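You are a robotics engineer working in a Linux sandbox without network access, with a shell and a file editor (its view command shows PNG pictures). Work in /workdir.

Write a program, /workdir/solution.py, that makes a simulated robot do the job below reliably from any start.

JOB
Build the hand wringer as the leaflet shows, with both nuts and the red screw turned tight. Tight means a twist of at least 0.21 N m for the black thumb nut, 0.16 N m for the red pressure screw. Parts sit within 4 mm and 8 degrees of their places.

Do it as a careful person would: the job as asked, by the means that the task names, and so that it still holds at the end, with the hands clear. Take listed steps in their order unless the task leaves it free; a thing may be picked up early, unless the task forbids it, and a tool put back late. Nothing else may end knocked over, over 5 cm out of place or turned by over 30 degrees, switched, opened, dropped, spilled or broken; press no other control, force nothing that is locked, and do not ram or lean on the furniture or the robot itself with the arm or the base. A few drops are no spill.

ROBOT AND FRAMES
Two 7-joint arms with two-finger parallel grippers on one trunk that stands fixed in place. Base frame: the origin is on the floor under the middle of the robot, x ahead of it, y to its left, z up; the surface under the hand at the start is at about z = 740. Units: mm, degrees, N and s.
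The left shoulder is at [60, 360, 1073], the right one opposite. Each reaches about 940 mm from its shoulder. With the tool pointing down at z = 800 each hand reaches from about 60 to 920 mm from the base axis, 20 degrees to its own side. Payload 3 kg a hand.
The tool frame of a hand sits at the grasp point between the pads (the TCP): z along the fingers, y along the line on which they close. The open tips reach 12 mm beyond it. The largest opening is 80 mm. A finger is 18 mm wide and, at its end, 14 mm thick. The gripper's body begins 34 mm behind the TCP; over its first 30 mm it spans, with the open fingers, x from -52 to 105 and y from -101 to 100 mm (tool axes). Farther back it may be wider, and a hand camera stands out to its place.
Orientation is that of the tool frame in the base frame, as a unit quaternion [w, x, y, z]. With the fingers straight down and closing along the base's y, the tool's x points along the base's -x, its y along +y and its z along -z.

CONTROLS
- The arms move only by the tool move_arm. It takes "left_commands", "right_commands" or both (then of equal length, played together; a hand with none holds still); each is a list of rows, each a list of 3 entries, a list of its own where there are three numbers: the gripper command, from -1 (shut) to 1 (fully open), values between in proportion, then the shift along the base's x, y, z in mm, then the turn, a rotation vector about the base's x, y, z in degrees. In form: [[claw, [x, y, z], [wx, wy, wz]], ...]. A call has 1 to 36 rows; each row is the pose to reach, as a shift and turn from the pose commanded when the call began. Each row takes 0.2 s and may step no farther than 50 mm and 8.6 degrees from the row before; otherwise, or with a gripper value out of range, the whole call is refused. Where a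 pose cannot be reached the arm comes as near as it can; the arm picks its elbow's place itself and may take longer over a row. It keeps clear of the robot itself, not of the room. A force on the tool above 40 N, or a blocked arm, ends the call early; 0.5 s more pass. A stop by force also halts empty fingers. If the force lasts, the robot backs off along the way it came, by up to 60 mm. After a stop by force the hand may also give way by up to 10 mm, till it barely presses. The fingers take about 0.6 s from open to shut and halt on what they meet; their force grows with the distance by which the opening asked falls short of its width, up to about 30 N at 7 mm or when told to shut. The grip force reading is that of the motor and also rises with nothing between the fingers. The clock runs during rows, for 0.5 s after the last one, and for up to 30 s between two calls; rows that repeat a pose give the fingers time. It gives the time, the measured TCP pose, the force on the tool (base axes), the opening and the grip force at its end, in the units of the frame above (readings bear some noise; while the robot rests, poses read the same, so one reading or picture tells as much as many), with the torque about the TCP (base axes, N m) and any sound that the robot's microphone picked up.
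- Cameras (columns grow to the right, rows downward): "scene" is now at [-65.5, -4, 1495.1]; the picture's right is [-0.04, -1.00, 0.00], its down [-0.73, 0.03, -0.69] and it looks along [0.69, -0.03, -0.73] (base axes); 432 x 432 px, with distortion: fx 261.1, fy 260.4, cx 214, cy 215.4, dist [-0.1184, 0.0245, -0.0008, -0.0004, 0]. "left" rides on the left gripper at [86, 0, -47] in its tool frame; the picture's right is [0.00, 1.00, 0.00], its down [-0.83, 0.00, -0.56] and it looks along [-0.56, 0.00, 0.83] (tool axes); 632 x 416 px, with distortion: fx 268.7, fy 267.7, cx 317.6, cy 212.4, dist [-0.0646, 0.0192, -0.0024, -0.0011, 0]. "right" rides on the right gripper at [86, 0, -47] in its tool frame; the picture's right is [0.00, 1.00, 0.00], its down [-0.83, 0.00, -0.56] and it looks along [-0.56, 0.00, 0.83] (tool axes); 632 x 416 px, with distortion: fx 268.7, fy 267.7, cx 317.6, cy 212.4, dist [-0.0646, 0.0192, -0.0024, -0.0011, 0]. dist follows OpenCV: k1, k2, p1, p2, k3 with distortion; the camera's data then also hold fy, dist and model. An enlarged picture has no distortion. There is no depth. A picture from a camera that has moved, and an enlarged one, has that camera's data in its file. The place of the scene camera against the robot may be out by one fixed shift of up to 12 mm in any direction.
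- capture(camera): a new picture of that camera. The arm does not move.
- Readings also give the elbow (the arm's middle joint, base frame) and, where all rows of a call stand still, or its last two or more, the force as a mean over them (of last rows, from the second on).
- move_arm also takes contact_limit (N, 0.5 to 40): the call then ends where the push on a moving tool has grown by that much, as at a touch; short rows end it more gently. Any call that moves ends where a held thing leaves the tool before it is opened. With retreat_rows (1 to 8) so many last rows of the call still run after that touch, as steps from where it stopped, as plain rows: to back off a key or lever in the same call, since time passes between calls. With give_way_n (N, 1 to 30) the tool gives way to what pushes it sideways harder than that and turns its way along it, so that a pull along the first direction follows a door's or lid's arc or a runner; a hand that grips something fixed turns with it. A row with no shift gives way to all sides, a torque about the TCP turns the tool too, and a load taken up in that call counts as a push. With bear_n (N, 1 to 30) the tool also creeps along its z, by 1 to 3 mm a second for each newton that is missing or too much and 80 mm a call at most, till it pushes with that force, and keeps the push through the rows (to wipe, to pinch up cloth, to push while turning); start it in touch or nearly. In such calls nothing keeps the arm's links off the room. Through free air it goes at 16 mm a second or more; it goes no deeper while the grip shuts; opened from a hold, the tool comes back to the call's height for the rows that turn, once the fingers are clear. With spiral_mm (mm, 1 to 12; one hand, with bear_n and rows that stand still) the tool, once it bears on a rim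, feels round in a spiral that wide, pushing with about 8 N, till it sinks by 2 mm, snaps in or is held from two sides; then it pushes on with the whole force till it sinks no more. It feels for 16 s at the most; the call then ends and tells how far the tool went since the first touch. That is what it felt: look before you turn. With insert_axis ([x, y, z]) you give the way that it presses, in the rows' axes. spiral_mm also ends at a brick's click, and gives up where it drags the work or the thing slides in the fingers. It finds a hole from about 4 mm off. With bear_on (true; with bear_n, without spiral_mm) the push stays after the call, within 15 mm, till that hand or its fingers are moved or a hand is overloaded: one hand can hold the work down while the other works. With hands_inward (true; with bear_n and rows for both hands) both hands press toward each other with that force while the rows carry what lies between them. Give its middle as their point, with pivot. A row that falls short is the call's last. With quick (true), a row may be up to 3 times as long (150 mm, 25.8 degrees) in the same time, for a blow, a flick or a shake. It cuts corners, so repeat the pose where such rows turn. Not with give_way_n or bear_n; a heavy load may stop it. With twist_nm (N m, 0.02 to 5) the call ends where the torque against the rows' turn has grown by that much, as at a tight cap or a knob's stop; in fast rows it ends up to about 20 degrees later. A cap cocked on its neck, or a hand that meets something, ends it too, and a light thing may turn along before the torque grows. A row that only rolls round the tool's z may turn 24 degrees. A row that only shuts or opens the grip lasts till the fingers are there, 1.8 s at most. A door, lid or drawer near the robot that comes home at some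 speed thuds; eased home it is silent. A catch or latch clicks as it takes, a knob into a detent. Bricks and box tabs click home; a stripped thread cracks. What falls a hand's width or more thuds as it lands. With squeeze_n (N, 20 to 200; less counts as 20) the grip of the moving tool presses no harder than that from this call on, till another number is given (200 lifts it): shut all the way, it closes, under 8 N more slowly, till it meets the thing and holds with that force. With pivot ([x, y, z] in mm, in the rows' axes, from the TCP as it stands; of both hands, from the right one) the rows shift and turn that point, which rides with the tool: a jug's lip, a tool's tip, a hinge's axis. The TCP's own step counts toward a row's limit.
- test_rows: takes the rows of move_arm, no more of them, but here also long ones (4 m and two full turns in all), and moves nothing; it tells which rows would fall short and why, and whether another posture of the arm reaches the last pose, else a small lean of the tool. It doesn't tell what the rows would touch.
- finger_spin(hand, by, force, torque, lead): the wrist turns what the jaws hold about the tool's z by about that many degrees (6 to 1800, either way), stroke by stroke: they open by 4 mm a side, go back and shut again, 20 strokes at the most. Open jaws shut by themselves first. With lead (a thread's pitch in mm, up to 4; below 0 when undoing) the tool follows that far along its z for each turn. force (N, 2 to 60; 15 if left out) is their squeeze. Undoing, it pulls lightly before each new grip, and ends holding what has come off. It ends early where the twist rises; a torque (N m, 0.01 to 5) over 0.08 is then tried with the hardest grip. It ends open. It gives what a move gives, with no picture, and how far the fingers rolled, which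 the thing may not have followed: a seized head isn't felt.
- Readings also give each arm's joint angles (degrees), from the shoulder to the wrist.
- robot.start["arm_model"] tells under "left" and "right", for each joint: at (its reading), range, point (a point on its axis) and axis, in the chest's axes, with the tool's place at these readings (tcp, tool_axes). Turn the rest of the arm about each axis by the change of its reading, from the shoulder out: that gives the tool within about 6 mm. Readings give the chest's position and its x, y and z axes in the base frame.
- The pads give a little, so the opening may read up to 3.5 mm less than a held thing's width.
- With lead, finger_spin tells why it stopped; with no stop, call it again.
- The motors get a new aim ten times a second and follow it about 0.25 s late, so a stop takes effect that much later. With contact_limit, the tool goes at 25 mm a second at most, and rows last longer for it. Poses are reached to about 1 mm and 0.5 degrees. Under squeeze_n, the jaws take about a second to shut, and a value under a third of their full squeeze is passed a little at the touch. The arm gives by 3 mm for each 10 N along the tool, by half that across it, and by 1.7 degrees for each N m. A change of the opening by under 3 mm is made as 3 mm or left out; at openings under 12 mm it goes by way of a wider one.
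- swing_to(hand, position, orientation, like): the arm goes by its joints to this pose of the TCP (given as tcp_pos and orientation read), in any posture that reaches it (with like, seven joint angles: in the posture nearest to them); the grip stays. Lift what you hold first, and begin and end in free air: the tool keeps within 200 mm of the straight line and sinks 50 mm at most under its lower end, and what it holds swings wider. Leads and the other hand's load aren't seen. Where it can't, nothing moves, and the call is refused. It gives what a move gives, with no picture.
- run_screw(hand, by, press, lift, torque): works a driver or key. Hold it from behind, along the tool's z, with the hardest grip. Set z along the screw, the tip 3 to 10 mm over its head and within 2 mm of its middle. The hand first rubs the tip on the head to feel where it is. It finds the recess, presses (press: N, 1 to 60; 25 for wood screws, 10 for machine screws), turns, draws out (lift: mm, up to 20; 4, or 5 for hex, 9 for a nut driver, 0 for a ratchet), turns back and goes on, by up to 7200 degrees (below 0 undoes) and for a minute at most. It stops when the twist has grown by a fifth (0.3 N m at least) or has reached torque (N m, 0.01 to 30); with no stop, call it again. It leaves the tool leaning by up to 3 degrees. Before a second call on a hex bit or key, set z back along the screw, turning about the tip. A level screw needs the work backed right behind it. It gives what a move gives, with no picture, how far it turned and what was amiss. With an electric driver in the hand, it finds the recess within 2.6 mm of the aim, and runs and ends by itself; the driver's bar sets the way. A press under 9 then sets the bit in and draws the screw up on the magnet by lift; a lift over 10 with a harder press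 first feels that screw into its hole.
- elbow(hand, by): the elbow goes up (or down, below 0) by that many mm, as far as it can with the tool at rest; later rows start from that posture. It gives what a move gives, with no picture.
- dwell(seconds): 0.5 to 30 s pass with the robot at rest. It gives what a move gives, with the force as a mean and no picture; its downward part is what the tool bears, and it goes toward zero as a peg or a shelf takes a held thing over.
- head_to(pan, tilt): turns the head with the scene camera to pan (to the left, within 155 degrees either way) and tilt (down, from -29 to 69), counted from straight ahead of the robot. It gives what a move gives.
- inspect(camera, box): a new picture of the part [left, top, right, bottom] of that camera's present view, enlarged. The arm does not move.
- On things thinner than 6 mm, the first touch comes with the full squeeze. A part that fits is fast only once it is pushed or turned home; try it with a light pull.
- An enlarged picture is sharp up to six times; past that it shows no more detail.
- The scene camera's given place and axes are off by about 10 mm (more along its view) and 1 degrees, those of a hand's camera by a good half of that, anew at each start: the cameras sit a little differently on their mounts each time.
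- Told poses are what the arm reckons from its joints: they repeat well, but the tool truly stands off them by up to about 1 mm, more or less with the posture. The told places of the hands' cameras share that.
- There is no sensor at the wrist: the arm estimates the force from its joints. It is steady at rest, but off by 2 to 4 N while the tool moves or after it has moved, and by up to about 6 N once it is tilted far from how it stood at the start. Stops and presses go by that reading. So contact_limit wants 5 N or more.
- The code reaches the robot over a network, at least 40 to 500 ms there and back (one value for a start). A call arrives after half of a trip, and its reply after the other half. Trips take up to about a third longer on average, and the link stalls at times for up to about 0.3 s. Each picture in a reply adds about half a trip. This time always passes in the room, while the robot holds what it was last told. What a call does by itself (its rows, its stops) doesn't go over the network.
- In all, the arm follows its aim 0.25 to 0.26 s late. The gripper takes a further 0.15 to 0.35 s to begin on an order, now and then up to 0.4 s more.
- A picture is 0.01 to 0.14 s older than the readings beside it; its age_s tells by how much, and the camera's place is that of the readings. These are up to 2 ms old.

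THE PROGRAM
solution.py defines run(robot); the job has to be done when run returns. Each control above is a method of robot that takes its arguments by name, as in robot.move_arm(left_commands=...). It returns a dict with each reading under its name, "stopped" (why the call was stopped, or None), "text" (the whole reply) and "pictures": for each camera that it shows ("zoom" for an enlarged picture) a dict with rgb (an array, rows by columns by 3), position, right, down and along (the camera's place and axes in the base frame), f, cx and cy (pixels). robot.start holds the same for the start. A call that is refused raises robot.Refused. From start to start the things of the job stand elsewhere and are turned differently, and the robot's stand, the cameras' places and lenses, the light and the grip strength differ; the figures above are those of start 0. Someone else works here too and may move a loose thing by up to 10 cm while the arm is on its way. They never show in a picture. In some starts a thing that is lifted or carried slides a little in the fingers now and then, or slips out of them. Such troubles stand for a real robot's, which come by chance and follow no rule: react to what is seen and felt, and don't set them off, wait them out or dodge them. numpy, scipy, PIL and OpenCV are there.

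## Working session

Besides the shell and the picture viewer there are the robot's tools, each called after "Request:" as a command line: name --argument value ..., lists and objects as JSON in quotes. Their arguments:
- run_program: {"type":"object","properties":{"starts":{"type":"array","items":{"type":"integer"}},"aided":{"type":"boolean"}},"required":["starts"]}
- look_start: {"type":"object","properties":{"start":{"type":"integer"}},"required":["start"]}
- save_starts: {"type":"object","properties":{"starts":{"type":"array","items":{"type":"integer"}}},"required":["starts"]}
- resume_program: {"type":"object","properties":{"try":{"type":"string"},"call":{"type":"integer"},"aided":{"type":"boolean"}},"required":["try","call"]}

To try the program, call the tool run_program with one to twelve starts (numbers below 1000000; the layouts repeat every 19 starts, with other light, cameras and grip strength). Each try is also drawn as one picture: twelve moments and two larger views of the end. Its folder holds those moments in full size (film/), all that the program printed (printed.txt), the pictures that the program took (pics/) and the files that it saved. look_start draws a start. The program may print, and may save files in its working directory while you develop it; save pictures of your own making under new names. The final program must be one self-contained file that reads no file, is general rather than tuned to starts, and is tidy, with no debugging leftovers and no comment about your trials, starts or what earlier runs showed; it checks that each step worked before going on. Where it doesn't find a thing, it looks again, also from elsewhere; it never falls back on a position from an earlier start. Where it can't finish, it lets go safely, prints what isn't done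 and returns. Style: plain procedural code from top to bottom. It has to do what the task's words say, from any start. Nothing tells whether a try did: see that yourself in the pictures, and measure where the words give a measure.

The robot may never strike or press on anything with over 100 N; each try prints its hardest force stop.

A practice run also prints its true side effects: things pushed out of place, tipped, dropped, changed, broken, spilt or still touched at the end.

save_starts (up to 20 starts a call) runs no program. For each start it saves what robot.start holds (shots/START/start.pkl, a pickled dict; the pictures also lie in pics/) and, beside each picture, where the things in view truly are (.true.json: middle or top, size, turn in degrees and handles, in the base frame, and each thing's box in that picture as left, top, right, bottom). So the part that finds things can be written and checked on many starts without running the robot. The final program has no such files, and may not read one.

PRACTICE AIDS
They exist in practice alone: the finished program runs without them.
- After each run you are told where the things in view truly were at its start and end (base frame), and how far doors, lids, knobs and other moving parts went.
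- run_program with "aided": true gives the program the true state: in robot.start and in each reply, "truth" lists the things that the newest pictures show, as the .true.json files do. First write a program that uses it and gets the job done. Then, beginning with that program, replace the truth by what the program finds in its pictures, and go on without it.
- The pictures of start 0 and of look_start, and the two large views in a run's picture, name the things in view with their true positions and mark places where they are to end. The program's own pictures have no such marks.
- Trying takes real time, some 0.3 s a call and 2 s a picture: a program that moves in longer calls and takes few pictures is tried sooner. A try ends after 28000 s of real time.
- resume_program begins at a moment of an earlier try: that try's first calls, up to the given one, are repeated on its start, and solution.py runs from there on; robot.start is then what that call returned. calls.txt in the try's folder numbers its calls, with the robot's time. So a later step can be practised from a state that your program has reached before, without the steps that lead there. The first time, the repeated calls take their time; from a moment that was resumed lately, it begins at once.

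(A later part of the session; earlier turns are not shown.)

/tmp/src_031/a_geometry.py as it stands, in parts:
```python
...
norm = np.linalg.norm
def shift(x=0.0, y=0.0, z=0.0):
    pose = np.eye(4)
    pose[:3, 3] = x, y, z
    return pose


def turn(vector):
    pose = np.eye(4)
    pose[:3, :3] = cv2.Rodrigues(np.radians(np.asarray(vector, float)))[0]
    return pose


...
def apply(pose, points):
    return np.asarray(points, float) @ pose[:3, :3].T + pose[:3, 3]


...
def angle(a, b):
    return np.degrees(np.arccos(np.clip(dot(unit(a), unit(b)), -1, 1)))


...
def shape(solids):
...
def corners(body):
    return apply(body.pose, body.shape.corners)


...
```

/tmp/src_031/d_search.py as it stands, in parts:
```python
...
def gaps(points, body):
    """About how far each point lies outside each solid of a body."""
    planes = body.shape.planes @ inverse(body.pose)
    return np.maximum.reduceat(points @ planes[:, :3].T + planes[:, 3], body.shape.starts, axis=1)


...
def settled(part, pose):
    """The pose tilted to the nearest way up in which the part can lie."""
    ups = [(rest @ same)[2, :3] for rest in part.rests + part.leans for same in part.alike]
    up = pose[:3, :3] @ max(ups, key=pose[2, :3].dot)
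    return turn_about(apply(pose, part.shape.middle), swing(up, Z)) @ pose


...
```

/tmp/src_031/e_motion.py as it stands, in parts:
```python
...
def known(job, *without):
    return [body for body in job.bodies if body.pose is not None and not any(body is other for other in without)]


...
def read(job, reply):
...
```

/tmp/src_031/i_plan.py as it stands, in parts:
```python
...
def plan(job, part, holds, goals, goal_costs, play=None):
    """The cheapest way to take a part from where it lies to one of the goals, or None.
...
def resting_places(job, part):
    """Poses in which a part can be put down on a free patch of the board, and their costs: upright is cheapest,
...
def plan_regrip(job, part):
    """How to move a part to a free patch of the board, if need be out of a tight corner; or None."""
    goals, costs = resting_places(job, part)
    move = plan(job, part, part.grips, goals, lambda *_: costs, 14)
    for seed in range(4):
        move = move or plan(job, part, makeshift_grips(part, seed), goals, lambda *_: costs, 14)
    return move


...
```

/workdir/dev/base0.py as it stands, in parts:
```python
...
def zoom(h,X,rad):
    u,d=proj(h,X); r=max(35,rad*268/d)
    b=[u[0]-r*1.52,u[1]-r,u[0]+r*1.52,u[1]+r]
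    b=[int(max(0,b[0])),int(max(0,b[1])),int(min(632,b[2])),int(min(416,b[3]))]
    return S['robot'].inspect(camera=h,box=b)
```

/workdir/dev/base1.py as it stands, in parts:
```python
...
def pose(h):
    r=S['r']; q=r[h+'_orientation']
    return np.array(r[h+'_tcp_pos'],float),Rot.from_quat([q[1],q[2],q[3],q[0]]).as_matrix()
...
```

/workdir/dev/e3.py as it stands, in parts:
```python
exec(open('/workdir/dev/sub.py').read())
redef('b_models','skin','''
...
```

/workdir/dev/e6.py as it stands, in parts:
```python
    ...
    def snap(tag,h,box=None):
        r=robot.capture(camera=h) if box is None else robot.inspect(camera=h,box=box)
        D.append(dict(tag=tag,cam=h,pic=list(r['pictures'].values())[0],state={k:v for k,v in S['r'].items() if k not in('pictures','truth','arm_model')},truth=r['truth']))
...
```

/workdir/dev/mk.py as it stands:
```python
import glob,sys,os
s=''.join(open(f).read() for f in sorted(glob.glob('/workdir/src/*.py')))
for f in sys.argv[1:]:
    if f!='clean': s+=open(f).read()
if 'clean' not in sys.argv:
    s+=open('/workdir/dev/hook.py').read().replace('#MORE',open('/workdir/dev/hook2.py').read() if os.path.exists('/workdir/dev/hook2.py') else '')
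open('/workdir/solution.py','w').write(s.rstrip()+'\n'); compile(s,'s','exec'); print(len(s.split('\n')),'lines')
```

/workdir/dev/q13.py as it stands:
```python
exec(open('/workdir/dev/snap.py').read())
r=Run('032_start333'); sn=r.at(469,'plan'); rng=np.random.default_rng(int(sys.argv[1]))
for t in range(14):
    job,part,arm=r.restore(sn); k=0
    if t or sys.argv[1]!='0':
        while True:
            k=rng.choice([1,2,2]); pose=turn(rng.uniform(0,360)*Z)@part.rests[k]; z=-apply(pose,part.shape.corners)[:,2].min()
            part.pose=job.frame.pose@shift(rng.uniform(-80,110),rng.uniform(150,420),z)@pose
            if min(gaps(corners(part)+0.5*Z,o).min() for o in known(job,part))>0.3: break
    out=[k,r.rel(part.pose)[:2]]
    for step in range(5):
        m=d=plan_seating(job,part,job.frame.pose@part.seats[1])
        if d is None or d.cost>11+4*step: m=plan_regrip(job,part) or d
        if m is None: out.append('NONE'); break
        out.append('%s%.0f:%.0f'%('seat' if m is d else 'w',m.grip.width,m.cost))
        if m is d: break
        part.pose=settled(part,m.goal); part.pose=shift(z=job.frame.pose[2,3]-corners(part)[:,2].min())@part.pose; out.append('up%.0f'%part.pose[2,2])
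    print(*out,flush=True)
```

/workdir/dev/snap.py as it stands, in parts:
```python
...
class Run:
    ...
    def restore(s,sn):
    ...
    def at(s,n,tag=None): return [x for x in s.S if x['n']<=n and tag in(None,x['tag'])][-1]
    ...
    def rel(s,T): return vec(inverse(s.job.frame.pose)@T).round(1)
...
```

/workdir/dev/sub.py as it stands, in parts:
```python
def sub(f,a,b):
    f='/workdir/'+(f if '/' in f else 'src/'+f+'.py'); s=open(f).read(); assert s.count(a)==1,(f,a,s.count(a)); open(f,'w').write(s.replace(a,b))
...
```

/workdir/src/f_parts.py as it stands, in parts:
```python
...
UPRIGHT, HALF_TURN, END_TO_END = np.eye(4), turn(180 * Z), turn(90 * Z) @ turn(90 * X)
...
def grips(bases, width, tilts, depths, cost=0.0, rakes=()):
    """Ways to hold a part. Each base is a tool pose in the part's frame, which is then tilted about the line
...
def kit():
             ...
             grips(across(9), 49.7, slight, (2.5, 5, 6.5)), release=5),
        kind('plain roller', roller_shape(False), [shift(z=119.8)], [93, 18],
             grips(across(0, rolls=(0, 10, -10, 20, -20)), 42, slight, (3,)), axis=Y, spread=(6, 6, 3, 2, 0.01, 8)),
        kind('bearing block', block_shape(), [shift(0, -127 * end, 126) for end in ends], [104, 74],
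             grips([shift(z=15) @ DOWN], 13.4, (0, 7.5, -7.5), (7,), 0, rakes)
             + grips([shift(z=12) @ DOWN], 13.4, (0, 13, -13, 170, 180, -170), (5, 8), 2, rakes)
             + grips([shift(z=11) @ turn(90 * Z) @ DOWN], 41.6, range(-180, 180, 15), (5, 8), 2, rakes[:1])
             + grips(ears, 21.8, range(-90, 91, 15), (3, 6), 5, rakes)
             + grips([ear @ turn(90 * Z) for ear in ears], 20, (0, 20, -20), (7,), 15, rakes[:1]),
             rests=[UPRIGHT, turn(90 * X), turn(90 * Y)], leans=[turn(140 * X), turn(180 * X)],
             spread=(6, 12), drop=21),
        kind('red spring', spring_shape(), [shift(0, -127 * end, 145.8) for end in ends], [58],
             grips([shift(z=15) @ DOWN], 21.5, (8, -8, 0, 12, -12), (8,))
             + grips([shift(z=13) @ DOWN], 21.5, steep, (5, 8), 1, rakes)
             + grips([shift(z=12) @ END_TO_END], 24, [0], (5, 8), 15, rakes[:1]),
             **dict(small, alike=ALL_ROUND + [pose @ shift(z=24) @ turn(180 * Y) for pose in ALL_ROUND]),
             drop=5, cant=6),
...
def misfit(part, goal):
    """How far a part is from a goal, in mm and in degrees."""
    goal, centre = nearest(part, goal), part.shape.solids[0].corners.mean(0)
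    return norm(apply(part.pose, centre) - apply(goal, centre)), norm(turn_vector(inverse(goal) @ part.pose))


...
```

```bash
cd /workdir; cat dev/snap.py; grep -n "def block_shape" -A14 src/b_models.py; cat src/e_motion.py
```

```text
exec(open('/workdir/dev/k1.py').read().split("if sys.argv[0]")[0])
import os
class Run:
    def __init__(s,name):
        s.name=name; s.d='/workdir/runs/'+name; s.R=records(s.d); s.S=pickle.load(open(s.d+'/snaps.pkl','rb'))
        files=[x for x in sorted(glob.glob(s.d+'/pics/*.png'),key=lambda x:int(os.path.basename(x).split('_')[0])) if 'zoom' in x]
        s.files=dict(zip([i for i,r in enumerate(s.R) if r[0]=='inspect'],files))
        st=s.R[0][2]
        for p in st['pictures'].values(): p['rgb']=cv2.imdecode(p['rgb'],1) if p['rgb'].ndim<3 else p['rgb']
        s.job=set_up(Record(start=st))
    def restore(s,sn):
        job=s.job
        for b,p in zip(job.bodies,sn['poses']): b.pose=p
        for b,p in zip(job.parts,sn['seats']): b.seat=p
        job.leaflet.shape=leaflet_shape(sn['leaf'])
        for a,v in zip(job.arms,sn['arms']):
            vars(a).update(v); a.held=None if v['held'] is None else job.bodies[v['held']]
        for c,v in zip((job.scene,job.arms[0].camera,job.arms[1].camera),sn['cams']): c.mount,c.gain,c.place=v
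        return job,job.bodies[sn['part']],job.arms[sn['arm']=='right']
    def at(s,n,tag=None): return [x for x in s.S if x['n']<=n and tag in(None,x['tag'])][-1]
    def picture(s,i):
        job=s.job; cam=dict(scene=job.scene,left=job.arms[0].camera,right=job.arms[1].camera)[s.R[i][1]['camera']]
        for j in range(max(0,i-6),i+1): read(job,s.R[j][2])
        robot=[b for a in job.arms for b in hand_bodies(a.tool,a.gap)+[Record(shape=FOREARM,pose=forearm_now(a))]]
        p=make_picture(loadpic(s.files[i]),cam.mount,cam.gain,robot); p.cam=cam.name; p.n=i; return p
    def pictures(s,sn,most=9):
        nxt=min([x['n'] for x in s.S if x['n']>sn['n']]+[1e9])
        return [s.picture(i) for i in sorted(s.files) if sn['n']<i<=nxt][:most]
    def rel(s,T): return vec(inverse(s.job.frame.pose)@T).round(1)
def crop(p,part,bodies,size=200,targets=None,pad=1.7):
    u=project(p,corners(part)); c=(u.min(0)+u.max(0))/2; h=np.ptp(u,axis=0).max()*pad/2; sc=size/2/h
    im=draw(p,[part] if targets is None else targets,bodies,sc); return cv2.getRectSubPix(im,(size,size),tuple(map(float,(c+.5)*sc)))
def label(im,t): cv2.putText(im,str(t),(2,12),0,0.42,(0,255,255),1); return im
50:def block_shape():
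51-    ears = [box((12 * a, 20.7 * a), (6.6 * b, 10.9 * b), (0, 20), BRASS, 0.5) for a in (1, -1) for b in (1, -1)]
52-    return shape([box((-14, 14), (-6.7, 6.7), (0, 20), BRASS, 0.3), prism(circle(6.3), (20, 30), BRASS, 2.4)] + ears)
53-
54-
55-def spring_shape():
56-    return shape([prism(circle(10.6), (0.3, 23.7), RED, 0.8), prism(circle(7.6), (0.2, 23.8), HOLE)])
57-
58-
59-def beam_shape():
60-    return shape([box((-21, 21), (-120, 120), (0, 13), BLACK, 0.4),
61-                  box((-13.5, 13.5), (-138, 138), (0, 13), BLACK, 0.4)])
62-
63-
64-def bar_shape():
# ---------------------------------------------------------------- reach and clearance

DOWN = turn(180 * Y)
MARGINS = (1.5, 3, 6, 11, 18)
TOUCH = 7


class Unfinished(Exception):
    """The job cannot go on."""


def forearm_poses(arm, wrist, forearm, hinge):
    poses = np.tile(np.eye(4), (len(wrist), 1, 1))
    poses[:, :3] = np.stack([-forearm, -arm.side * hinge, arm.side * np.cross(forearm, hinge), wrist], axis=2)
    return poses


def posture(arm, tools):
    """For a stack of tool poses, with the elbow up: the forearm's poses and the strain, infinite if out of reach."""
    along = tools[:, :3, 2]
    flange = tools[:, :3, 3] - 207 * along
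    forearm = unit(flange - arm.shoulder)
    for _ in range(6):
        ahead = forearm + 0.18 * unit(flange - arm.shoulder)
        ahead = unit(ahead - along * dot(ahead, along)[:, None])
        wrist = flange - 88 * ahead
        span, line = norm(wrist - arm.shoulder, axis=1), unit(wrist - arm.shoulder)
        bend = np.arccos(np.clip((span ** 2 + 392.8 ** 2 - 326.6 ** 2) / (2 * 392.8 * span), -1, 1)) + np.radians(12.1)
        forearm = np.cos(bend)[:, None] * line - np.sin(bend)[:, None] * unit(Z - line * line[:, 2:])
    hinge = np.cross(ahead, along)
    roll = np.degrees(np.arctan2(-arm.side * dot(tools[:, :3, 0], hinge), -dot(tools[:, :3, 0], ahead)))
    roll = (roll + 225) % 360 - 225
    lean = angle(hinge, np.cross(Z, line))
    strain = (span - 660).clip(0) / 30 + np.abs(roll + 45) / 400 + lean / 60 + (lean - 60).clip(0) / 5
    able = (span > 250) & (span < 704) & (roll > -200) & (roll < 108) & (lean < 100) & (dot(forearm, ahead) > 0.1)
    return forearm_poses(arm, wrist, forearm, hinge), np.where(able, strain, np.inf)


def forearm_now(arm):
    """The forearm's pose as the readings show it."""
    link = arm.tool @ turn(arm.side * arm.joints[6] * Z)
    wrist, hinge = apply(link, (88, 0, -207)), link[:3, 1]
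    forearm = apply(turn(12.1 * unit(np.cross(arm.elbow - arm.shoulder, wrist - arm.elbow))), wrist - arm.elbow)
    return forearm_poses(arm, wrist[None], unit(forearm - hinge * dot(forearm, hinge))[None], hinge[None])[0]


def hand_bodies(tool, opening):
    fingers = [Record(shape=FINGER, pose=tool @ turn(a * Z) @ shift(y=opening / 2)) for a in (0, 180)]
    return fingers + [Record(shape=PALM, pose=tool)]


def known(job, *without):
    return [body for body in job.bodies if body.pose is not None and not any(body is other for other in without)]


def terrain(job, *without):
    """Height maps of the table with all things on it, 1 mm to a cell, widened by each of the margins,
    and how far ahead the hand may go without coming near the wall."""
    origin = job.board.pose[:2, 3] - (550, 800)
    heights = np.full((1600, 1100), job.board.pose[2, 3] - BOARD_HEIGHT, np.float32)
    for body in known(job, *without):
        pose = shift(*-origin) @ body.pose
        for piece in body.shape.solids:
            points, planes = apply(pose, piece.corners), piece.planes @ inverse(pose)
            cells = points[:, :2].round().clip(0, (1099, 1599)).astype(np.int32)
            low, size = cells.min(0), np.ptp(cells, axis=0) + 1
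            footprint = cv2.fillConvexPoly(np.zeros(size[::-1], np.uint8), cv2.convexHull(cells - low), 1)
            cells, roof = np.argwhere(footprint.T) + low, planes[planes[:, 2] > 0.05]
            tops = (-(cells @ roof[:, :2].T + roof[:, 3]) / roof[:, 2]).min(1).clip(None, points[:, 2].max())
            heights[cells[:, 1], cells[:, 0]] = np.maximum(heights[cells[:, 1], cells[:, 0]], tops)
    discs = [cv2.getStructuringElement(cv2.MORPH_ELLIPSE, (2 * int(margin) + 1,) * 2) for margin in MARGINS]
    maps = np.dstack([cv2.dilate(heights, disc) for disc in discs])
    return Record(origin=origin, maps=maps, farthest=job.board.pose[0, 3] + 290)


def headroom(land, poses, points):
    """For each pose and each margin: how far the lowest of the points stays above the height map."""
    world = np.float32(poses[:, :3, :3]) @ np.float32(points.T) + np.float32(poses[:, :3, 3:])
    column = (world[:, 0] - land.origin[0] + 0.5).astype(int).clip(0, land.maps.shape[1] - 1)
    row = (world[:, 1] - land.origin[1] + 0.5).astype(int).clip(0, land.maps.shape[0] - 1)
    return (world[:, 2, :, None] - land.maps[row, column]).min(1)


def stance_cost(land, arm, tools, *openings):
    """How awkward each tool pose is for the arm; infinite if out of reach or in collision. The fingers are
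    checked at each of the openings."""
    forearms, cost = posture(arm, tools)
    tilt, ahead = angle(tools[:, :3, 2], -Z), tools[:, 0, 3] - 200 * tools[:, 0, 2].clip(None, 0)
    cost = np.where((tilt < 72) & (ahead < land.farthest), cost + tilt / 25, np.inf)
    for pose in arm.balked:
        cost += 5 * np.exp(-norm((tools - pose) / (0.6, 0.6, 0.6, 150), axis=(1, 2)) ** 2)
    able = np.flatnonzero(np.isfinite(cost))
    for some in np.array_split(able, len(able) // 300 + 1):
        clear = headroom(land, tools[some], PALM_SKIN)[:, 1:] > MARGINS[1:]
        clear &= headroom(land, forearms[some], FOREARM_SKIN)[:, [-2, -1, -1, -1]] > 8
        for side, opening in product((0, 180), openings):
            fingers = tools[some] @ turn(side * Z)
            fingers[:, :3, 3] += fingers[:, :3, 1] * np.resize(opening, len(tools))[some, None] / 2
            clear &= headroom(land, fingers, FINGER_SKIN)[:, :-1] > 1
        cost[some] += np.array([np.inf, 4, 1.5, 0.4, 0])[clear.sum(1)]
    return cost


def between(arm, start, goal, step):
    """Tool poses from start to goal, turning the way round that the wrist allows."""
    ends = []
    for pose in (start, goal):
        lean = swing(-Z, pose[:3, 2])
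        yaw = arm.side * turn_vector(turn(-lean) @ pose @ DOWN)[2]
        ends.append(np.r_[pose[:3, 3], lean, arm.side * ((yaw + 245) % 360 - 245)])
    change = ends[1] - ends[0]
    count = int(max(norm(change[:3]) / step, (norm(change[3:6]) + abs(change[6])) / 8)) + 1
    stops = [ends[0] + change * k / count for k in range(1, count + 1)]
    return [shift(*stop[:3]) @ turn(stop[3:6]) @ turn(stop[6] * Z) @ DOWN for stop in stops]


def route(land, arm, goal):
    """Tool poses up, across and down towards the goal, as far as they are clear in any posture of the arm;
    None if there is no way."""
    fingers = [apply(turn(a * Z) @ shift(y=y), FINGER.corners) for a in (0, 180) for y in (10, 40)]
    points, step, clearance = np.vstack([PALM_SKIN, SWEEP_SKIN, *fingers]), 45, 14
    if arm.held is not None:
        points, step, clearance = np.vstack([points, apply(arm.hold, skin(arm.held.shape, 12))]), 30, 28
    low = shift(z=max(0, 14 - headroom(land, goal[None], points)[0, -1])) @ goal
    for height in np.arange(max(min(arm.tool[2, 3], low[2, 3]), land.maps[0, 0, 0] + 105), 1200, 12):
        a, b = (shift(z=max(0, height - pose[2, 3])) @ pose for pose in (arm.tool, low))
        if headroom(land, np.array([a] + between(arm, a, b, 18)), points)[:, -1].min() > clearance:
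            legs = [(c, d) for c, d in ((arm.tool, a), (a, b), (b, low)) if not np.allclose(c, d)]
            return [pose for c, d in legs for pose in between(arm, c, d, step) + [d]] + [low]
    return None


# ---------------------------------------------------------------- moving

def read(job, reply):
    for arm in job.arms:
        if arm.name + '_tcp_pos' in reply:
            arm.tool = shift(*reply[arm.name + '_tcp_pos'])
            arm.tool[:3, :3] = Rotation.from_quat(np.roll(reply[arm.name + '_orientation'], -1)).as_matrix()
            arm.gap, arm.moment = reply[arm.name + '_opening'], np.array(reply[arm.name + '_moment'])
            arm.joints, arm.elbow = np.array(reply[arm.name + '_joint angles']), np.array(reply[arm.name + '_elbow'])
            if arm.held is not None:
                arm.held.pose = arm.tool @ arm.hold


def order(job, control, **arguments):
    reply = getattr(job.robot, control)(**arguments)
    read(job, reply)
    return reply


def drive(job, arm, poses, **options):
    """Takes the tool through the poses; tells whether it got through without a stop."""
    for first in range(0, len(poses), 20):
        some = poses[first:first + 20]
        rows = [[float(arm.opening) / 40 - 1, (pose[:3, 3] - arm.tool[:3, 3]).tolist(),
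                 turn_vector(pose @ inverse(arm.tool)).tolist()] for pose in some]
        try:
            reply = order(job, 'move_arm', **{arm.name + '_commands': rows}, **options)
        except job.robot.Refused:
            return False
        short = inverse(some[-1]) @ arm.tool
        if reply['stopped'] or norm(short[:3, 3]) > 8 or norm(turn_vector(short)) > 4:
            return False
    return True


def slide(job, arm, goal, step, **options):
    return drive(job, arm, between(arm, arm.tool, goal, step), **options)


def feel(job, arm, goal, step=3, via=()):
    """Moves slowly and stops at a touch; tells whether it got there."""
    poses = [arm.tool, *via]
    return drive(job, arm, poses[1:] + between(arm, poses[-1], goal, step), contact_limit=TOUCH)


def set_fingers(job, arm, opening):
    arm.opening = min(opening, 80)
    drive(job, arm, [arm.tool], squeeze_n=150)


def holding(arm):
    return arm.gap > arm.width - 7


def has_room(land, arm, goal):
    """Whether the forearm, as it stands now, stays clear when the tool goes down to the goal."""
    pose = shift(*goal[:3, 3] - arm.tool[:3, 3]) @ forearm_now(arm)
    return headroom(land, pose[None], FOREARM_SKIN)[0, 2] > 2


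def unwind(job, arm):
    """Lifts the hand over everything and swings the arm back into its usual posture."""
    slide(job, arm, shift(z=max(0, 1170 - arm.tool[2, 3])) @ arm.tool, 25)
    if arm.tool[2, 3] > 1030:
        with suppress(job.robot.Refused):
            order(job, 'swing_to', hand=arm.name, position=[540, 330 * arm.side, 1180], orientation=[0, 0, 1, 0],
                  like=arm.usual_joints)


def travel(job, arm, goal, further=0):
    """Takes the tool over everything to a goal in free air, with the other arm out of the way; tells whether
    it got there with room to go down so much further."""
    other = job.arms[arm is job.arms[0]]
    if goal is not arm.park and norm(other.tool[:3, 3] - other.park[:3, 3]) > 100:
        travel(job, other, other.park)
    land = terrain(job, arm.held)
    for again in (False, True):
        if again or abs(arm.joints[2]) > 75 or abs(arm.joints[4]) > 110:
            unwind(job, arm)
        poses = route(land, arm, goal)
        if poses is None or not drive(job, arm, poses):
            if arm.held is not None and not holding(arm):
                return False
            continue
        if abs(dot(arm.elbow - arm.shoulder, unit(np.cross(forearm_now(arm)[:3, 3] - arm.shoulder, Z)))) > 20:
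            with suppress(job.robot.Refused):
                order(job, 'elbow', hand=arm.name, by=200)
        if has_room(land, arm, shift(z=-further) @ goal):
            if norm(goal[:3, 3] - arm.tool[:3, 3]) < 3 or feel(job, arm, goal, 10):
                return True
            break
    arm.balked.append(goal)
    return False


# ---------------------------------------------------------------- taking pictures

def photograph(job, camera, points, border=15):
    """An enlarged picture of the points with a border (mm) round them."""
    lens = camera.lens
    carrier = np.eye(4) if camera.arm is None else camera.arm.tool
    local = apply(inverse(carrier @ camera.place @ camera.mount), points)
    flat = (local[:, :2] / local[:, 2:].clip(40)).clip(-1.4, 1.4)
    square = dot(flat, flat)[:, None]
    distortion = 1 + lens['dist'][0] * square + lens['dist'][1] * square ** 2
    pixels = flat * distortion * lens['f'] + (lens['cx'], lens['cy'])
    size = np.array(lens['rgb'].shape[1::-1])
    border = border * lens['f'] / local[:, 2:].clip(40)
    low, high = (pixels - border).min(0).clip(0, size), (pixels + border).max(0).clip(0, size)
    half = size * max(((high - low) / size).max(), 1 / 6) / 2
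    centre = ((low + high) / 2).clip(half, size - half)
    window = np.r_[centre - half, centre + half].round().astype(int).tolist()
    data = order(job, 'inspect', camera=camera.name, box=window)['pictures']['zoom']
    hands = [body for arm in job.arms for body in hand_bodies(arm.tool, arm.gap)]
    forearms = [Record(shape=FOREARM, pose=forearm_now(arm)) for arm in job.arms]
    return make_picture(data, camera.mount, camera.gain, hands + forearms)


def viewpoint(arm, target, distance, heading, slant):
    """The tool pose that points the hand camera at a target, along a heading and so far off the vertical."""
    place = arm.camera.place
    pose = turn(heading * Z) @ turn((angle(place[:3, 2], Z) - slant) * Y) @ DOWN
    return shift(*(target - apply(pose @ place, distance * Z))) @ pose


def rough_gain(rgb):
    """Gains that give the bright part of a picture, which is the table, its slightly cool grey."""
    pixels = rgb[rgb.max(2) < 250].astype(np.float32)
    bright = pixels[pixels.sum(1) >= np.percentile(pixels.sum(1), 70)]
    return np.insert(np.exp((-0.025, 0.055) - np.median(hue(bright), axis=0)), 1, 1)


def balance_white(job, camera, pictures):
    """Sets the camera's gains so that the board shows its known blue."""
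    spots = apply(job.frame.pose, list(product(range(-110, 111, 8), range(-430, 431, 8), [0])))
    spots = [(picture, project(picture, spots)) for picture in pictures]
    hues = np.vstack([hue(sample(picture.rgb, at[None])[0][in_picture(picture, at)]) for picture, at in spots])
    wanted = found = 0.9 * HUES[BLUE, :2]
    for width in (0.12, 0.1, 0.06, 0.04, 0.03):
        found = np.average(hues, axis=0, weights=np.exp(-dot(hues - found, hues - found) / width ** 2) + 1e-12)
    gain = np.float32(np.insert(np.exp((wanted - found) / 0.9), 1, 1))
    camera.gain = camera.gain * gain
    for picture in pictures:
        for level in picture.levels:
            level *= gain
```

```bash
cd /workdir; export OMP_NUM_THREADS=1; (time python3 dev/q13.py 0) > /tmp/q0.txt 2>&1 & (time python3 dev/q13.py 1) > /tmp/q1.txt 2>&1; wait; cat /tmp/q0.txt /tmp/q1.txt
```

```text
0 [ 45.2 257.3] w22:16 up1 seat13:6
2 [-72.2 154.5] w22:16 up1 seat13:6
2 [ 93.4 313.8] w22:22 up0 w22:15 up1 seat13:6
2 [ 97.7 370.3] w22:18 up1 seat13:6
2 [ 82.9 159.1] w22:26 up1 seat13:12
2 [ 84.  296.2] w22:16 up1 seat13:6
2 [  0.3 157.6] w22:24 up1 seat13:12
1 [ 43.  316.2] w42:19 up0 w42:13 up1 seat13:6
2 [ 50.8 255. ] w22:22 up1 seat13:12
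2 [ 57.1 291.8] w22:17 up1 seat13:6
2 [ 89.  402.2] w22:23 up0 w22:15 up1 seat13:6
1 [ 28.6 236.9] w42:22 up1 seat13:6
2 [ 38.4 172.7] w22:19 up1 seat13:12
2 [-16.1 190.6] w20:36 up0 w22:15 up1 seat13:6

real	1m49.645s
user	1m41.830s
sys	0m6.404s
2 [-52.6 406.1] w22:15 up1 seat13:6
1 [-74.8 353.4] w42:17 up1 seat13:6
1 [-54.5 258.8] w42:17 up1 seat13:6
1 [ 22.8 224.8] w42:21 up1 seat13:6
2 [ 18.1 181.3] w20:37 up0 w22:15 up1 seat13:6
1 [ 67.6 315.5] w42:17 up1 seat13:6
2 [ 20.4 274. ] w22:16 up1 seat13:6
2 [ 41.9 380.2] w22:16 up1 seat13:6
2 [ 63.1 189.9] w20:39 up0 w22:15 up1 seat13:6
2 [ 69.5 201.7] w22:29 up0 w22:21 up0 w22:21 up0 w22:21 up0 w22:21 up0
2 [-43.6 172. ] w22:37 up0 w22:21 up0 w22:21 up0 w22:21 up0 w22:21 up0
2 [-78.7 324.3] w22:17 up1 seat13:6
1 [-26.4 208.1] NONE
2 [ 73.  410.2] w22:18 up1 seat13:6

real	2m20.826s
user	2m8.777s
sys	0m8.561s
```

```bash
cd /workdir; export OMP_NUM_THREADS=1; cat > dev/q14.py <<'EOF'
exec(open('/workdir/dev/snap.py').read())
r=Run('032_start333'); sn=r.at(469,'plan'); rng=np.random.default_rng(1)
for t in range(14):
    job,part,arm=r.restore(sn); k=0
    while True:
        k=rng.choice([1,2,2]); pose=turn(rng.uniform(0,360)*Z)@part.rests[k]; z=-apply(pose,part.shape.corners)[:,2].min()
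        part.pose=job.frame.pose@shift(rng.uniform(-80,110),rng.uniform(150,420),z)@pose
        if min(gaps(corners(part)+0.5*Z,o).min() for o in known(job,part))>0.3: break
    if t not in (8,9,10): continue
    print('case',t,r.rel(part.pose))
    for step in range(3):
        m=plan_regrip(job,part)
        if m is None: break
        tool=part.pose@m.same@m.grip.start
        print(m.arm.name,m.cost.round(1),'gripcost',round(m.grip.cost,1),'pick tilt',angle(tool[:3,2],-Z).round(),'goal',r.rel(m.goal), m.goal[:3,:3].round(2).tolist())
        part.pose=settled(part,m.goal); part.pose=shift(z=job.frame.pose[2,3]-corners(part)[:,2].min())@part.pose
        print('   settled',part.pose[:3,:3].round(2).tolist())
        if part.pose[2,2]>0.9: break
EOF
time python3 dev/q14.py
```

```text
case 8 [  63.1  189.9   20.7  125.3    4.3 -125.3]
left 39.2 gripcost 16.1 pick tilt 20.0 goal [-125.   300.    20.7    0.    90.    -0.1] [[0.0, 0.0, 1.0], [0.0, 1.0, 0.0], [-1.0, 0.0, 0.0]]
   settled [[0.0, 0.0, 1.0], [0.0, 1.0, 0.0], [-1.0, 0.0, 0.0]]
left 14.5 gripcost 6.1 pick tilt 60.0 goal [-108.4  302.7    4.3   12.5    7.2 -119.5] [[-0.49, 0.87, -0.1], [-0.85, -0.5, -0.18], [-0.21, 0.0, 0.98]]
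   settled [[-0.5, 0.87, 0.0], [-0.87, -0.5, 0.0], [0.0, -0.0, 1.0]]
case 9 [ 69.5 201.7  20.7  86.6  56.2 -86.6]
left 29.5 gripcost 6.1 pick tilt 30.0 goal [-184.7  -80.    24.4    0.   102.    -0.1] [[-0.21, 0.0, 0.98], [0.0, 1.0, 0.0], [-0.98, 0.0, -0.21]]
   settled [[0.0, 0.0, 1.0], [0.0, 1.0, 0.0], [-1.0, 0.0, 0.0]]
right 21.5 gripcost 6.1 pick tilt 0.0 goal [-185.   -80.    20.7    0.    90.    -0.1] [[0.0, 0.0, 1.0], [0.0, 1.0, 0.0], [-1.0, 0.0, 0.0]]
   settled [[0.0, 0.0, 1.0], [0.0, 1.0, 0.0], [-1.0, 0.0, 0.0]]
right 21.5 gripcost 6.1 pick tilt 0.0 goal [-185.   -80.    20.7    0.    90.    -0.1] [[0.0, 0.0, 1.0], [0.0, 1.0, 0.0], [-1.0, 0.0, 0.0]]
   settled [[0.0, 0.0, 1.0], [0.0, 1.0, 0.0], [-1.0, 0.0, 0.0]]
case 10 [-43.6 172.   20.7  55.2  77.2 -55.2]
left 37.3 gripcost 7.1 pick tilt 30.0 goal [-184.7  -80.    24.4    0.   102.    -0.1] [[-0.21, 0.0, 0.98], [0.0, 1.0, 0.0], [-0.98, 0.0, -0.21]]
   settled [[0.0, 0.0, 1.0], [0.0, 1.0, 0.0], [-1.0, 0.0, 0.0]]
right 21.5 gripcost 6.1 pick tilt 0.0 goal [-185.   -80.    20.7    0.    90.    -0.1] [[0.0, 0.0, 1.0], [0.0, 1.0, 0.0], [-1.0, 0.0, 0.0]]
   settled [[0.0, 0.0, 1.0], [0.0, 1.0, 0.0], [-1.0, 0.0, 0.0]]
right 21.5 gripcost 6.1 pick tilt 0.0 goal [-185.   -80.    20.7    0.    90.    -0.1] [[0.0, 0.0, 1.0], [0.0, 1.0, 0.0], [-1.0, 0.0, 0.0]]
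   settled [[0.0, 0.0, 1.0], [0.0, 1.0, 0.0], [-1.0, 0.0, 0.0]]
real	0m35.427s
user	0m32.529s
sys	0m2.549s
```

```bash
cd /workdir; export OMP_NUM_THREADS=1; python3 - <<'EOF'
exec(open('dev/sub.py').read())
sub('src/i_plan.py','''    goals, costs = resting_places(job, part)
    move = plan(job, part, part.grips, goals, lambda *_: costs, 14)
''','''    goals, costs = resting_places(job, part)
    # Nothing is gained by putting it down much as it lies now.
    costs += [8 * np.exp(-(norm(misfit(part, goal)) / 60) ** 2) for goal in goals]
    move = plan(job, part, part.grips, goals, lambda *_: costs, 14)
''')
EOF
grep -n "Nothing is gained" -B3 -A6 src/i_plan.py; cat dev/sub.py
```

```text
81-def plan_regrip(job, part):
82-    """How to move a part to a free patch of the board, if need be out of a tight corner; or None."""
83-    goals, costs = resting_places(job, part)
84:    # Nothing is gained by putting it down much as it lies now.
85-    costs += [8 * np.exp(-(norm(misfit(part, goal)) / 60) ** 2) for goal in goals]
86-    move = plan(job, part, part.grips, goals, lambda *_: costs, 14)
87-    for seed in range(4):
88-        move = move or plan(job, part, makeshift_grips(part, seed), goals, lambda *_: costs, 14)
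89-    return move
90-
def sub(f,a,b):
    f='/workdir/'+(f if '/' in f else 'src/'+f+'.py'); s=open(f).read(); assert s.count(a)==1,(f,a,s.count(a)); open(f,'w').write(s.replace(a,b))
def redef(f,name,text):
    import re
    f='/workdir/'+(f if '/' in f else 'src/'+f+'.py'); s=open(f).read(); m=re.search(r'^def %s\(.*?(?=\n\n\n|\Z)'%name,s,re.S|re.M); assert m,name
    open(f,'w').write(s[:m.start()]+text.strip('\n')+(s[m.end():] or '\n'))
```

```bash
cd /workdir; export OMP_NUM_THREADS=1; python3 dev/mk.py; (python3 dev/q13.py 2) > /tmp/q0.txt 2>&1 & (python3 dev/q13.py 1) > /tmp/q1.txt 2>&1; wait; cat /tmp/q0.txt; echo; cat /tmp/q1.txt
```

```text
1770 lines
2 [ 74.7 174.8] w22:18 up1 seat13:12
1 [ 58.4 200.7] NONE
2 [ 44.9 301.8] w22:16 up1 seat13:6
2 [103.8 334.4] w22:18 up1 seat13:6
2 [  9.5 337.3] w22:17 up1 seat13:6
1 [ 81.4 324. ] w42:20 up0 w42:14 up1 seat13:6
2 [ 32.8 382.8] w22:23 up1 seat13:6
2 [ 89.5 315.7] w22:18 up1 seat13:6
1 [ 51.6 241.5] w42:19 up1 seat13:6
2 [-38.9 177.2] w20:41 up0 w42:16 up1 seat13:6
2 [  6.7 392.4] w22:18 up1 seat13:6
2 [ -2.6 203. ] w22:25 up0 w22:15 up1 seat13:6
2 [-45.6 313. ] w22:16 up1 seat13:6
1 [ 78.3 176.8] NONE

2 [-52.6 406.1] w22:15 up1 seat13:6
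1 [-74.8 353.4] w42:17 up1 seat13:6
1 [-54.5 258.8] w42:17 up1 seat13:6
1 [ 22.8 224.8] w42:21 up1 seat13:6
2 [ 18.1 181.3] w20:37 up0 w22:15 up1 seat13:6
1 [ 67.6 315.5] w42:17 up1 seat13:6
2 [ 20.4 274. ] w22:16 up1 seat13:6
2 [ 41.9 380.2] w22:16 up1 seat13:6
2 [ 63.1 189.9] w20:39 up0 w22:15 up1 seat13:6
2 [ 69.5 201.7] w22:29 up0 w22:24 up0 w22:15 up1 seat13:6
2 [-43.6 172. ] w22:37 up0 w22:24 up0 w22:15 up1 seat13:6
2 [-78.7 324.3] w22:18 up1 seat13:6
1 [-26.4 208.1] NONE
2 [ 73.  410.2] w22:18 up1 seat13:6
```

```bash
cd /workdir; export OMP_NUM_THREADS=1; sed -n 1,50p src/b_models.py; cat dev/q12.py; ls runs/032_start333/pics | tail -30
```

```text
# ---------------------------------------------------------------- the kit
# The frame's origin lies under its middle on the board, with y along the rollers and the label towards -x.
# Each part is drawn the way it sits in the finished wringer.

TABLE_HEIGHT, BOARD_HEIGHT = 740, 9


def frame_shape():
    solids = [prism(rounded(69.7, 144.7, 12), (4, 10.6), GREEN, 1.6), box((-64, -44), (-45, 45), (10.5, 10.8), WHITE)]
    for end in (1, -1):
        plate = (121.2 * end, 132.8 * end)
        solids += [prism([(-54, 10.6), (54, 10.6), (29.5, 50), (-29.5, 50)], plate, GREEN, 0.8, 'y'),
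                   box((-29.4, 29.4), plate, (50, 72), GREEN, 0.8),
                   prism(circle(2.85, 22.3 * end, 127 * end), (195.2, 222), STEEL, 0.8)]
        for side in (1, -1):
            outlines = [[(14.9, 50), (29.6, 50), (29.6, 195.2), (17.5, 195.2), (14.9, 192.2)],
                        [(6.6, 72), (14.9, 72), (14.9, 125.3), (6.6, 121.2)],
                        [(29.6, 66.5), (79.7, 77.5), (79.7, 84.6), (29.6, 84.6)]]
            solids += [prism(np.multiply(outline, (side, 1)), plate, GREEN, 0.8, 'y') for outline in outlines]
            solids.append(prism(circle(3.7, 62 * side, 127 * end), (84.6, 98.6), STEEL, 1.2))
    return shape(solids)


def board_shape():
    strips = [((-249, 119), (440, 448.5)), ((-249, 119), (-488.5, -480)), ((-150, -30), (242, 250)),
              ((-133, -125), (-45, 75)), *product([(-180, -170), (-20, -10)], [(285, 427), (-374, -234)])]
    rails = [box(xs, ys, (0, 6), WOOD) for xs, ys in strips]
    return shape([box((-250, 120), (-490, 450), (-BOARD_HEIGHT, 0), BLUE)] + rails)


def roller_shape(crank):
    solids = [prism(circle(21), (-98, 98), WHITE, 1, 'y'),
              prism(circle(5.7), (-151 if crank else -137, 137), STEEL, 0, 'y'),
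              prism(circle(10), (136.2, 140.8), STEEL, 0.5, 'y'), prism(circle(10), (-140.8, -136.2), STEEL, 0.5, 'y')]
    if crank:
        solids += [prism(np.vstack([circle(8.5), circle(8, 0, -55)]), (-155.5, -150.6), GREEN, 0.3, 'y'),
                   prism(circle(8.8, 0, -55), (-214.6, -155.5), RED, 0.7, 'y')]
    return shape(solids)


def gutter_shape():
    return shape([prism(rounded(27.6, 104.2, 7), (22.5, 24), STEEL), prism(rounded(27, 103.6, 7), (0, 22.5), MIRROR)])


def apron_shape():
    holes = [prism(circle(5.3, 0, y), (0.5, 8.7), HOLE) for y in (127, -127)]
    return shape([prism(rounded(24.9, 139.7, 6), (0.6, 8.6), WOOD, 0.5)] + holes)


def block_shape():
exec(open('/workdir/dev/lib.py').read())
import collections
def solidpts(form,sp=0.8):
    P=[]
    for piece in form.solids:
        if piece.colour==HOLE: continue
        g=np.array(np.meshgrid(*[np.linspace(a+.01,b-.01,int((b-a)/sp)+2) for a,b in zip(piece.corners.min(0),piece.corners.max(0))])).reshape(3,-1).T
        P.append(g[(g@piece.planes[:,:3].T+piece.planes[:,3]).max(1)<0])
    return np.vstack(P)
for k in kit():
    if not k.small: continue
    P=solidpts(k.shape); bad=collections.OrderedDict(); body=Record(shape=k.shape,pose=np.eye(4))
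    for g in k.grips:
        L=apply(inverse(g.pose),P); pad=L[(abs(L[:,0])<9)&(L[:,2]>-6)&(L[:,2]<12)]
        key=(g.width,tuple(apply(g.pose,0*Z).round().tolist()),round(float(angle(g.pose[:3,2],-Z))))
        if abs(np.ptp(pad[:,1])-g.width)>2: bad.setdefault(key,set()).add('W%.0f'%np.ptp(pad[:,1]))
        for ri,rest in enumerate(k.rests+k.leans):
            for same in k.alike[:24:3] if len(k.alike)>2 else k.alike:
                T=rest@same@g.start
                if angle(T[:3,2],-Z)>72: continue
                F=np.vstack([apply(turn(a*Z)@shift(y=g.opening/2),FINGER_SKIN[::2]) for a in (0,180)])
                up=(above(T)-T)[:3,3]/55
                W=np.vstack([apply(T,F)+up*h for h in range(0,45,4)])
                if gaps(apply(inverse(rest@same),W),body).min()<1.5: bad.setdefault(key,set()).add('D%d'%ri)
    print(k.name,len(k.grips))
    for a,b in bad.items():
        if a[1][0]>=0: print('   ',a,*sorted(b))
610_zoom.json
610_zoom.png
613_zoom.json
613_zoom.png
620_zoom.json
620_zoom.png
625_zoom.json
625_zoom.png
627_zoom.json
627_zoom.png
631_zoom.json
631_zoom.png
635_zoom.json
635_zoom.png
639_zoom.json
639_zoom.png
641_zoom.json
641_zoom.png
646_zoom.json
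646_zoom.png
649_zoom.json
649_zoom.png
653_zoom.json
653_zoom.png
655_zoom.json
655_zoom.png
658_zoom.json
658_zoom.png
664_zoom.json
664_zoom.png
```

```bash
cd /workdir; python3 - <<'EOF'
import cv2,glob,os,numpy as np
fs=sorted(glob.glob('runs/032_start333/pics/*zoom.png'),key=lambda x:int(os.path.basename(x).split('_')[0]))[-6:]
ims=[cv2.resize(cv2.imread(f),(480,316)) for f in fs]
cv2.imwrite('/tmp/m.png',np.vstack([np.hstack(ims[:3]),np.hstack(ims[3:])]))
EOF
```

```text
(no output)
```

View /tmp/m.png

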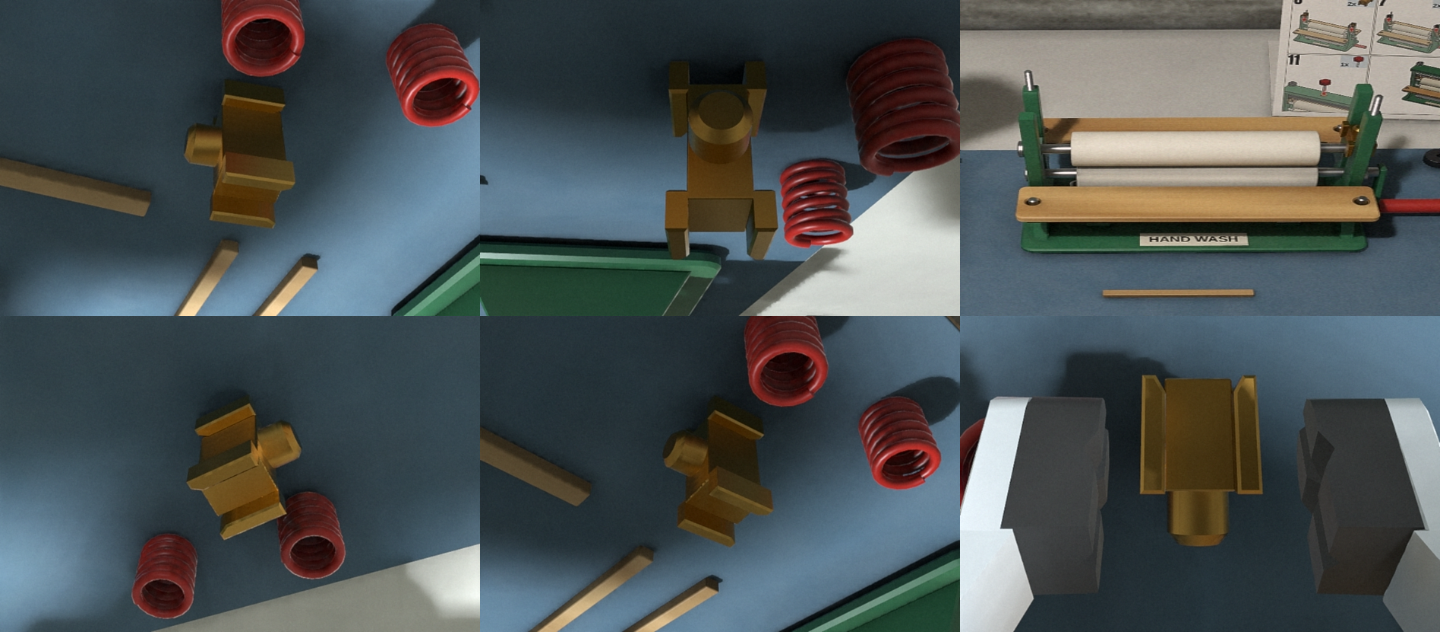

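```bash
cd /workdir; export OMP_NUM_THREADS=1; python3 - <<'EOF'
exec(open('dev/sub.py').read())
sub('f_parts',"grips([ear @ turn(90 * Z) for ear in ears], 20, (0, 20, -20), (7,), 15, rakes[:1])","grips([shift(z=15) @ END_TO_END], 30, range(-180, 180, 15), (5, 8), 15, rakes[:1])")
EOF
python3 dev/mk.py; (python3 dev/q13.py 2) > /tmp/q0.txt 2>&1 & (python3 dev/q13.py 1; python3 dev/q12.py) > /tmp/q1.txt 2>&1; wait; cat /tmp/q0.txt; echo; cat /tmp/q1.txt
```

```text
1770 lines
2 [ 74.7 174.8] w22:18 up1 seat13:12
1 [ 58.4 200.7] w30:40 up0 w42:13 up1 seat13:6
2 [ 44.9 301.8] w22:16 up1 seat13:6
2 [103.8 334.4] w22:18 up1 seat13:6
2 [  9.5 337.3] w22:17 up1 seat13:6
1 [ 81.4 324. ] w42:20 up0 w42:14 up1 seat13:6
2 [ 32.8 382.8] w22:23 up1 seat13:6
2 [ 89.5 315.7] w22:18 up1 seat13:6
1 [ 51.6 241.5] w42:19 up1 seat13:6
2 [-38.9 177.2] w30:40 up0 w22:15 up1 seat13:6
2 [  6.7 392.4] w22:18 up1 seat13:6
2 [ -2.6 203. ] w22:25 up0 w22:15 up1 seat13:6
2 [-45.6 313. ] w22:16 up1 seat13:6
1 [ 78.3 176.8] NONE

2 [-52.6 406.1] w22:15 up1 seat13:6
1 [-74.8 353.4] w42:17 up1 seat13:6
1 [-54.5 258.8] w42:17 up1 seat13:6
1 [ 22.8 224.8] w42:21 up1 seat13:6
2 [ 18.1 181.3] w30:41 up0 w22:15 up1 seat13:6
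1 [ 67.6 315.5] w42:17 up1 seat13:6
2 [ 20.4 274. ] w22:16 up1 seat13:6
2 [ 41.9 380.2] w22:16 up1 seat13:6
2 [ 63.1 189.9] w30:39 up0 w22:15 up1 seat13:6
2 [ 69.5 201.7] w22:29 up0 w22:24 up0 w22:15 up1 seat13:6
2 [-43.6 172. ] w22:37 up0 w22:24 up0 w22:15 up1 seat13:6
2 [-78.7 324.3] w22:18 up1 seat13:6
1 [-26.4 208.1] w30:44 up0 w42:13 up1 seat13:6
2 [ 73.  410.2] w22:18 up1 seat13:6
bearing block 786
    (13.4, (1.0, 0.0, 17.0), 13) D0
    (13.4, (2.0, 0.0, 20.0), 13) D0
    (13.4, (1.0, 0.0, 7.0), 170) D3 D4
    (13.4, (1.0, 0.0, 4.0), 170) D3 D4
red spring 222
thumb nut 560
pressure screw 230
    (39, (-0.0, 0.0, 58.0), 0) W35
    (39, (-0.0, 0.0, 62.0), 0) W35
    (39, (1.0, 0.0, 58.0), 15) W35
    (39, (2.0, 0.0, 62.0), 15) W35
    (39, (1.0, 0.0, 58.0), 30) W35
    (39, (3.0, 0.0, 61.0), 30) W35
    (39, (2.0, 0.0, 57.0), 45) W35
    (39, (5.0, 0.0, 60.0), 45) W35
    (39, (3.0, 0.0, 56.0), 60) W35
    (39, (6.0, 0.0, 58.0), 60) W35
    (39, (3.0, 0.0, 56.0), 75) W35
    (39, (7.0, 0.0, 57.0), 75) W35
    (39, (3.0, 0.0, 55.0), 90) W35
    (39, (7.0, 0.0, 55.0), 90) W35
    (39, (3.0, 0.0, 54.0), 105) W35
    (39, (7.0, 0.0, 53.0), 105) W35
    (39, (3.0, 0.0, 54.0), 120) W35
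    (39, (6.0, 0.0, 52.0), 120) W35
    (39, (2.0, 0.0, 53.0), 135) W35
    (39, (5.0, 0.0, 50.0), 135) W35
    (39, (3.0, 0.0, 50.0), 75) W35
    (39, (7.0, 0.0, 51.0), 75) W35
    (39, (3.0, 0.0, 49.0), 90) W35
    (39, (7.0, 0.0, 49.0), 90) W35
    (39, (3.0, 0.0, 48.0), 105) W35
    (39, (7.0, 0.0, 47.0), 105) W35
```

```bash
cd /workdir; cat dev/res.py; python3 dev/res.py 032_start333 469 plan 1
```

```text
# res.py run n tag nkinds : builds a solution.py that goes on from a snapshot; resume at the printed call
exec(open('/workdir/dev/snap.py').read())
r=Run(sys.argv[1]); sn=r.at(int(sys.argv[2]),sys.argv[3]); st=dict(r.R[0][2]); st['pictures']={c:dict(p,rgb=p['rgb'].shape) for c,p in st['pictures'].items()}
def plain(x):
    if isinstance(x,np.ndarray): return 'np.array(%r)'%x.tolist()
    if isinstance(x,dict): return '{'+','.join('%r:%s'%(k,plain(v)) for k,v in x.items())+'}'
    if isinstance(x,(list,tuple)): return '['+','.join(map(plain,x))+']'
    return repr(x.item() if isinstance(x,np.generic) else x)
open('/tmp/res.py','w').write('''
_sn,_st=%s,%s
_su=set_up
def set_up(robot):
    for p in _st['pictures'].values(): p['rgb']=np.full(p['rgb'],128,np.uint8)
    job=_su(Record(start=_st)); job.robot=robot; return job
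def get_to_know(job):
    sn=_sn
    for b,p in zip(job.bodies,sn['poses']): b.pose=p
    for b,p in zip(job.parts,sn['seats']): b.seat=p
    job.leaflet.shape=leaflet_shape(sn['leaf'])
    for a,v in zip(job.arms,sn['arms']): vars(a).update(v)
    for c,v in zip((job.scene,job.arms[0].camera,job.arms[1].camera),sn['cams']): c.mount,c.gain,c.place=v
    order(job,'dwell',seconds=0.5)
    for k in job.kit: k.seats=k.seats[sum(p.seat is not None for p in job.parts if p.name==k.name):]
    job.kit=[k for k in job.kit if k.seats][:%s]
'''%(plain(sn),plain(st),sys.argv[4]))
os.system('python3 /workdir/dev/mk.py /tmp/res.py'); print('snapshot at',sn['n'],r.R[sn['n']][2].get('time_s'))
1786 lines
snapshot at 469 None
```

Request:
resume_program --try "032_start333" --call 469

```text
start 333: the program ran to its end; ended at 1115 s after 61 calls; force stops 0; side effects: none; picture: runs/033_start333/film.png
truly, at the start (base frame, mm): drip gutter middle [475.0, -485.0, 761.0], turned 0.0 degrees; crank roller middle [394.0, -72.0, 765.0], turned -90.0 degrees; plain roller middle [475.0, 176.0, 770.0], turned 0.0 degrees; bearing block middle [653.0, 375.0, 764.0], turned -77.0 degrees; red spring middle [650.0, 230.0, 761.0], turned -90.0 degrees; apron board middle [470.0, 265.0, 759.0], turned 0.0 degrees; bearing block middle [650.0, 290.0, 764.0], turned -90.0 degrees; red spring middle [650.0, 175.0, 761.0], turned -90.0 degrees; apron board middle [470.0, 347.0, 759.0], turned 0.0 degrees; black pressure beam middle [422.0, -307.0, 761.0], turned 174.0 degrees; green top bar middle [475.0, -392.0, 766.0], turned 0.0 degrees; black thumb nut middle [657.0, -392.0, 756.0], turned -34.0 degrees; black thumb nut middle [655.0, -283.0, 756.0], turned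 93.0 degrees; red pressure screw middle [645.0, -480.0, 784.0], turned -90.0 degrees; wringer frame middle [565.0, -50.0, 860.0], turned -90.0 degrees; screw holder middle [645.0, -480.0, 769.0], turned -90.0 degrees
truly, at the end (base frame, mm): drip gutter middle [565.0, -50.0, 772.0], turned 90.0 degrees; crank roller middle [561.0, -89.0, 806.0], turned -90.0 degrees; plain roller middle [566.0, -49.0, 869.0], turned -90.0 degrees; bearing block middle [565.0, 78.0, 889.0], turned 90.0 degrees; red spring middle [650.0, 230.0, 761.0], turned -90.0 degrees; apron board middle [503.0, -49.0, 838.0], turned -90.0 degrees; bearing block middle [565.0, -178.0, 889.0], turned -90.0 degrees; red spring middle [650.0, 175.0, 761.0], turned -90.0 degrees; apron board middle [626.0, -50.0, 838.0], turned -90.0 degrees; black pressure beam middle [422.0, -307.0, 761.0], turned 174.0 degrees; green top bar middle [475.0, -392.0, 766.0], turned 0.0 degrees; black thumb nut middle [657.0, -392.0, 756.0], turned -34.0 degrees; black thumb nut middle [655.0, -283.0, 756.0], turned 93.0 degrees; red pressure screw middle [645.0, -480.0, 784.0], turned -90.0 degrees; screw holder middle [645.0, -480.0, 769.0], turned -90.0 degrees
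Not done: red spring, red spring, pressure beam, top bar, thumb nut, thumb nut, pressure screw
```

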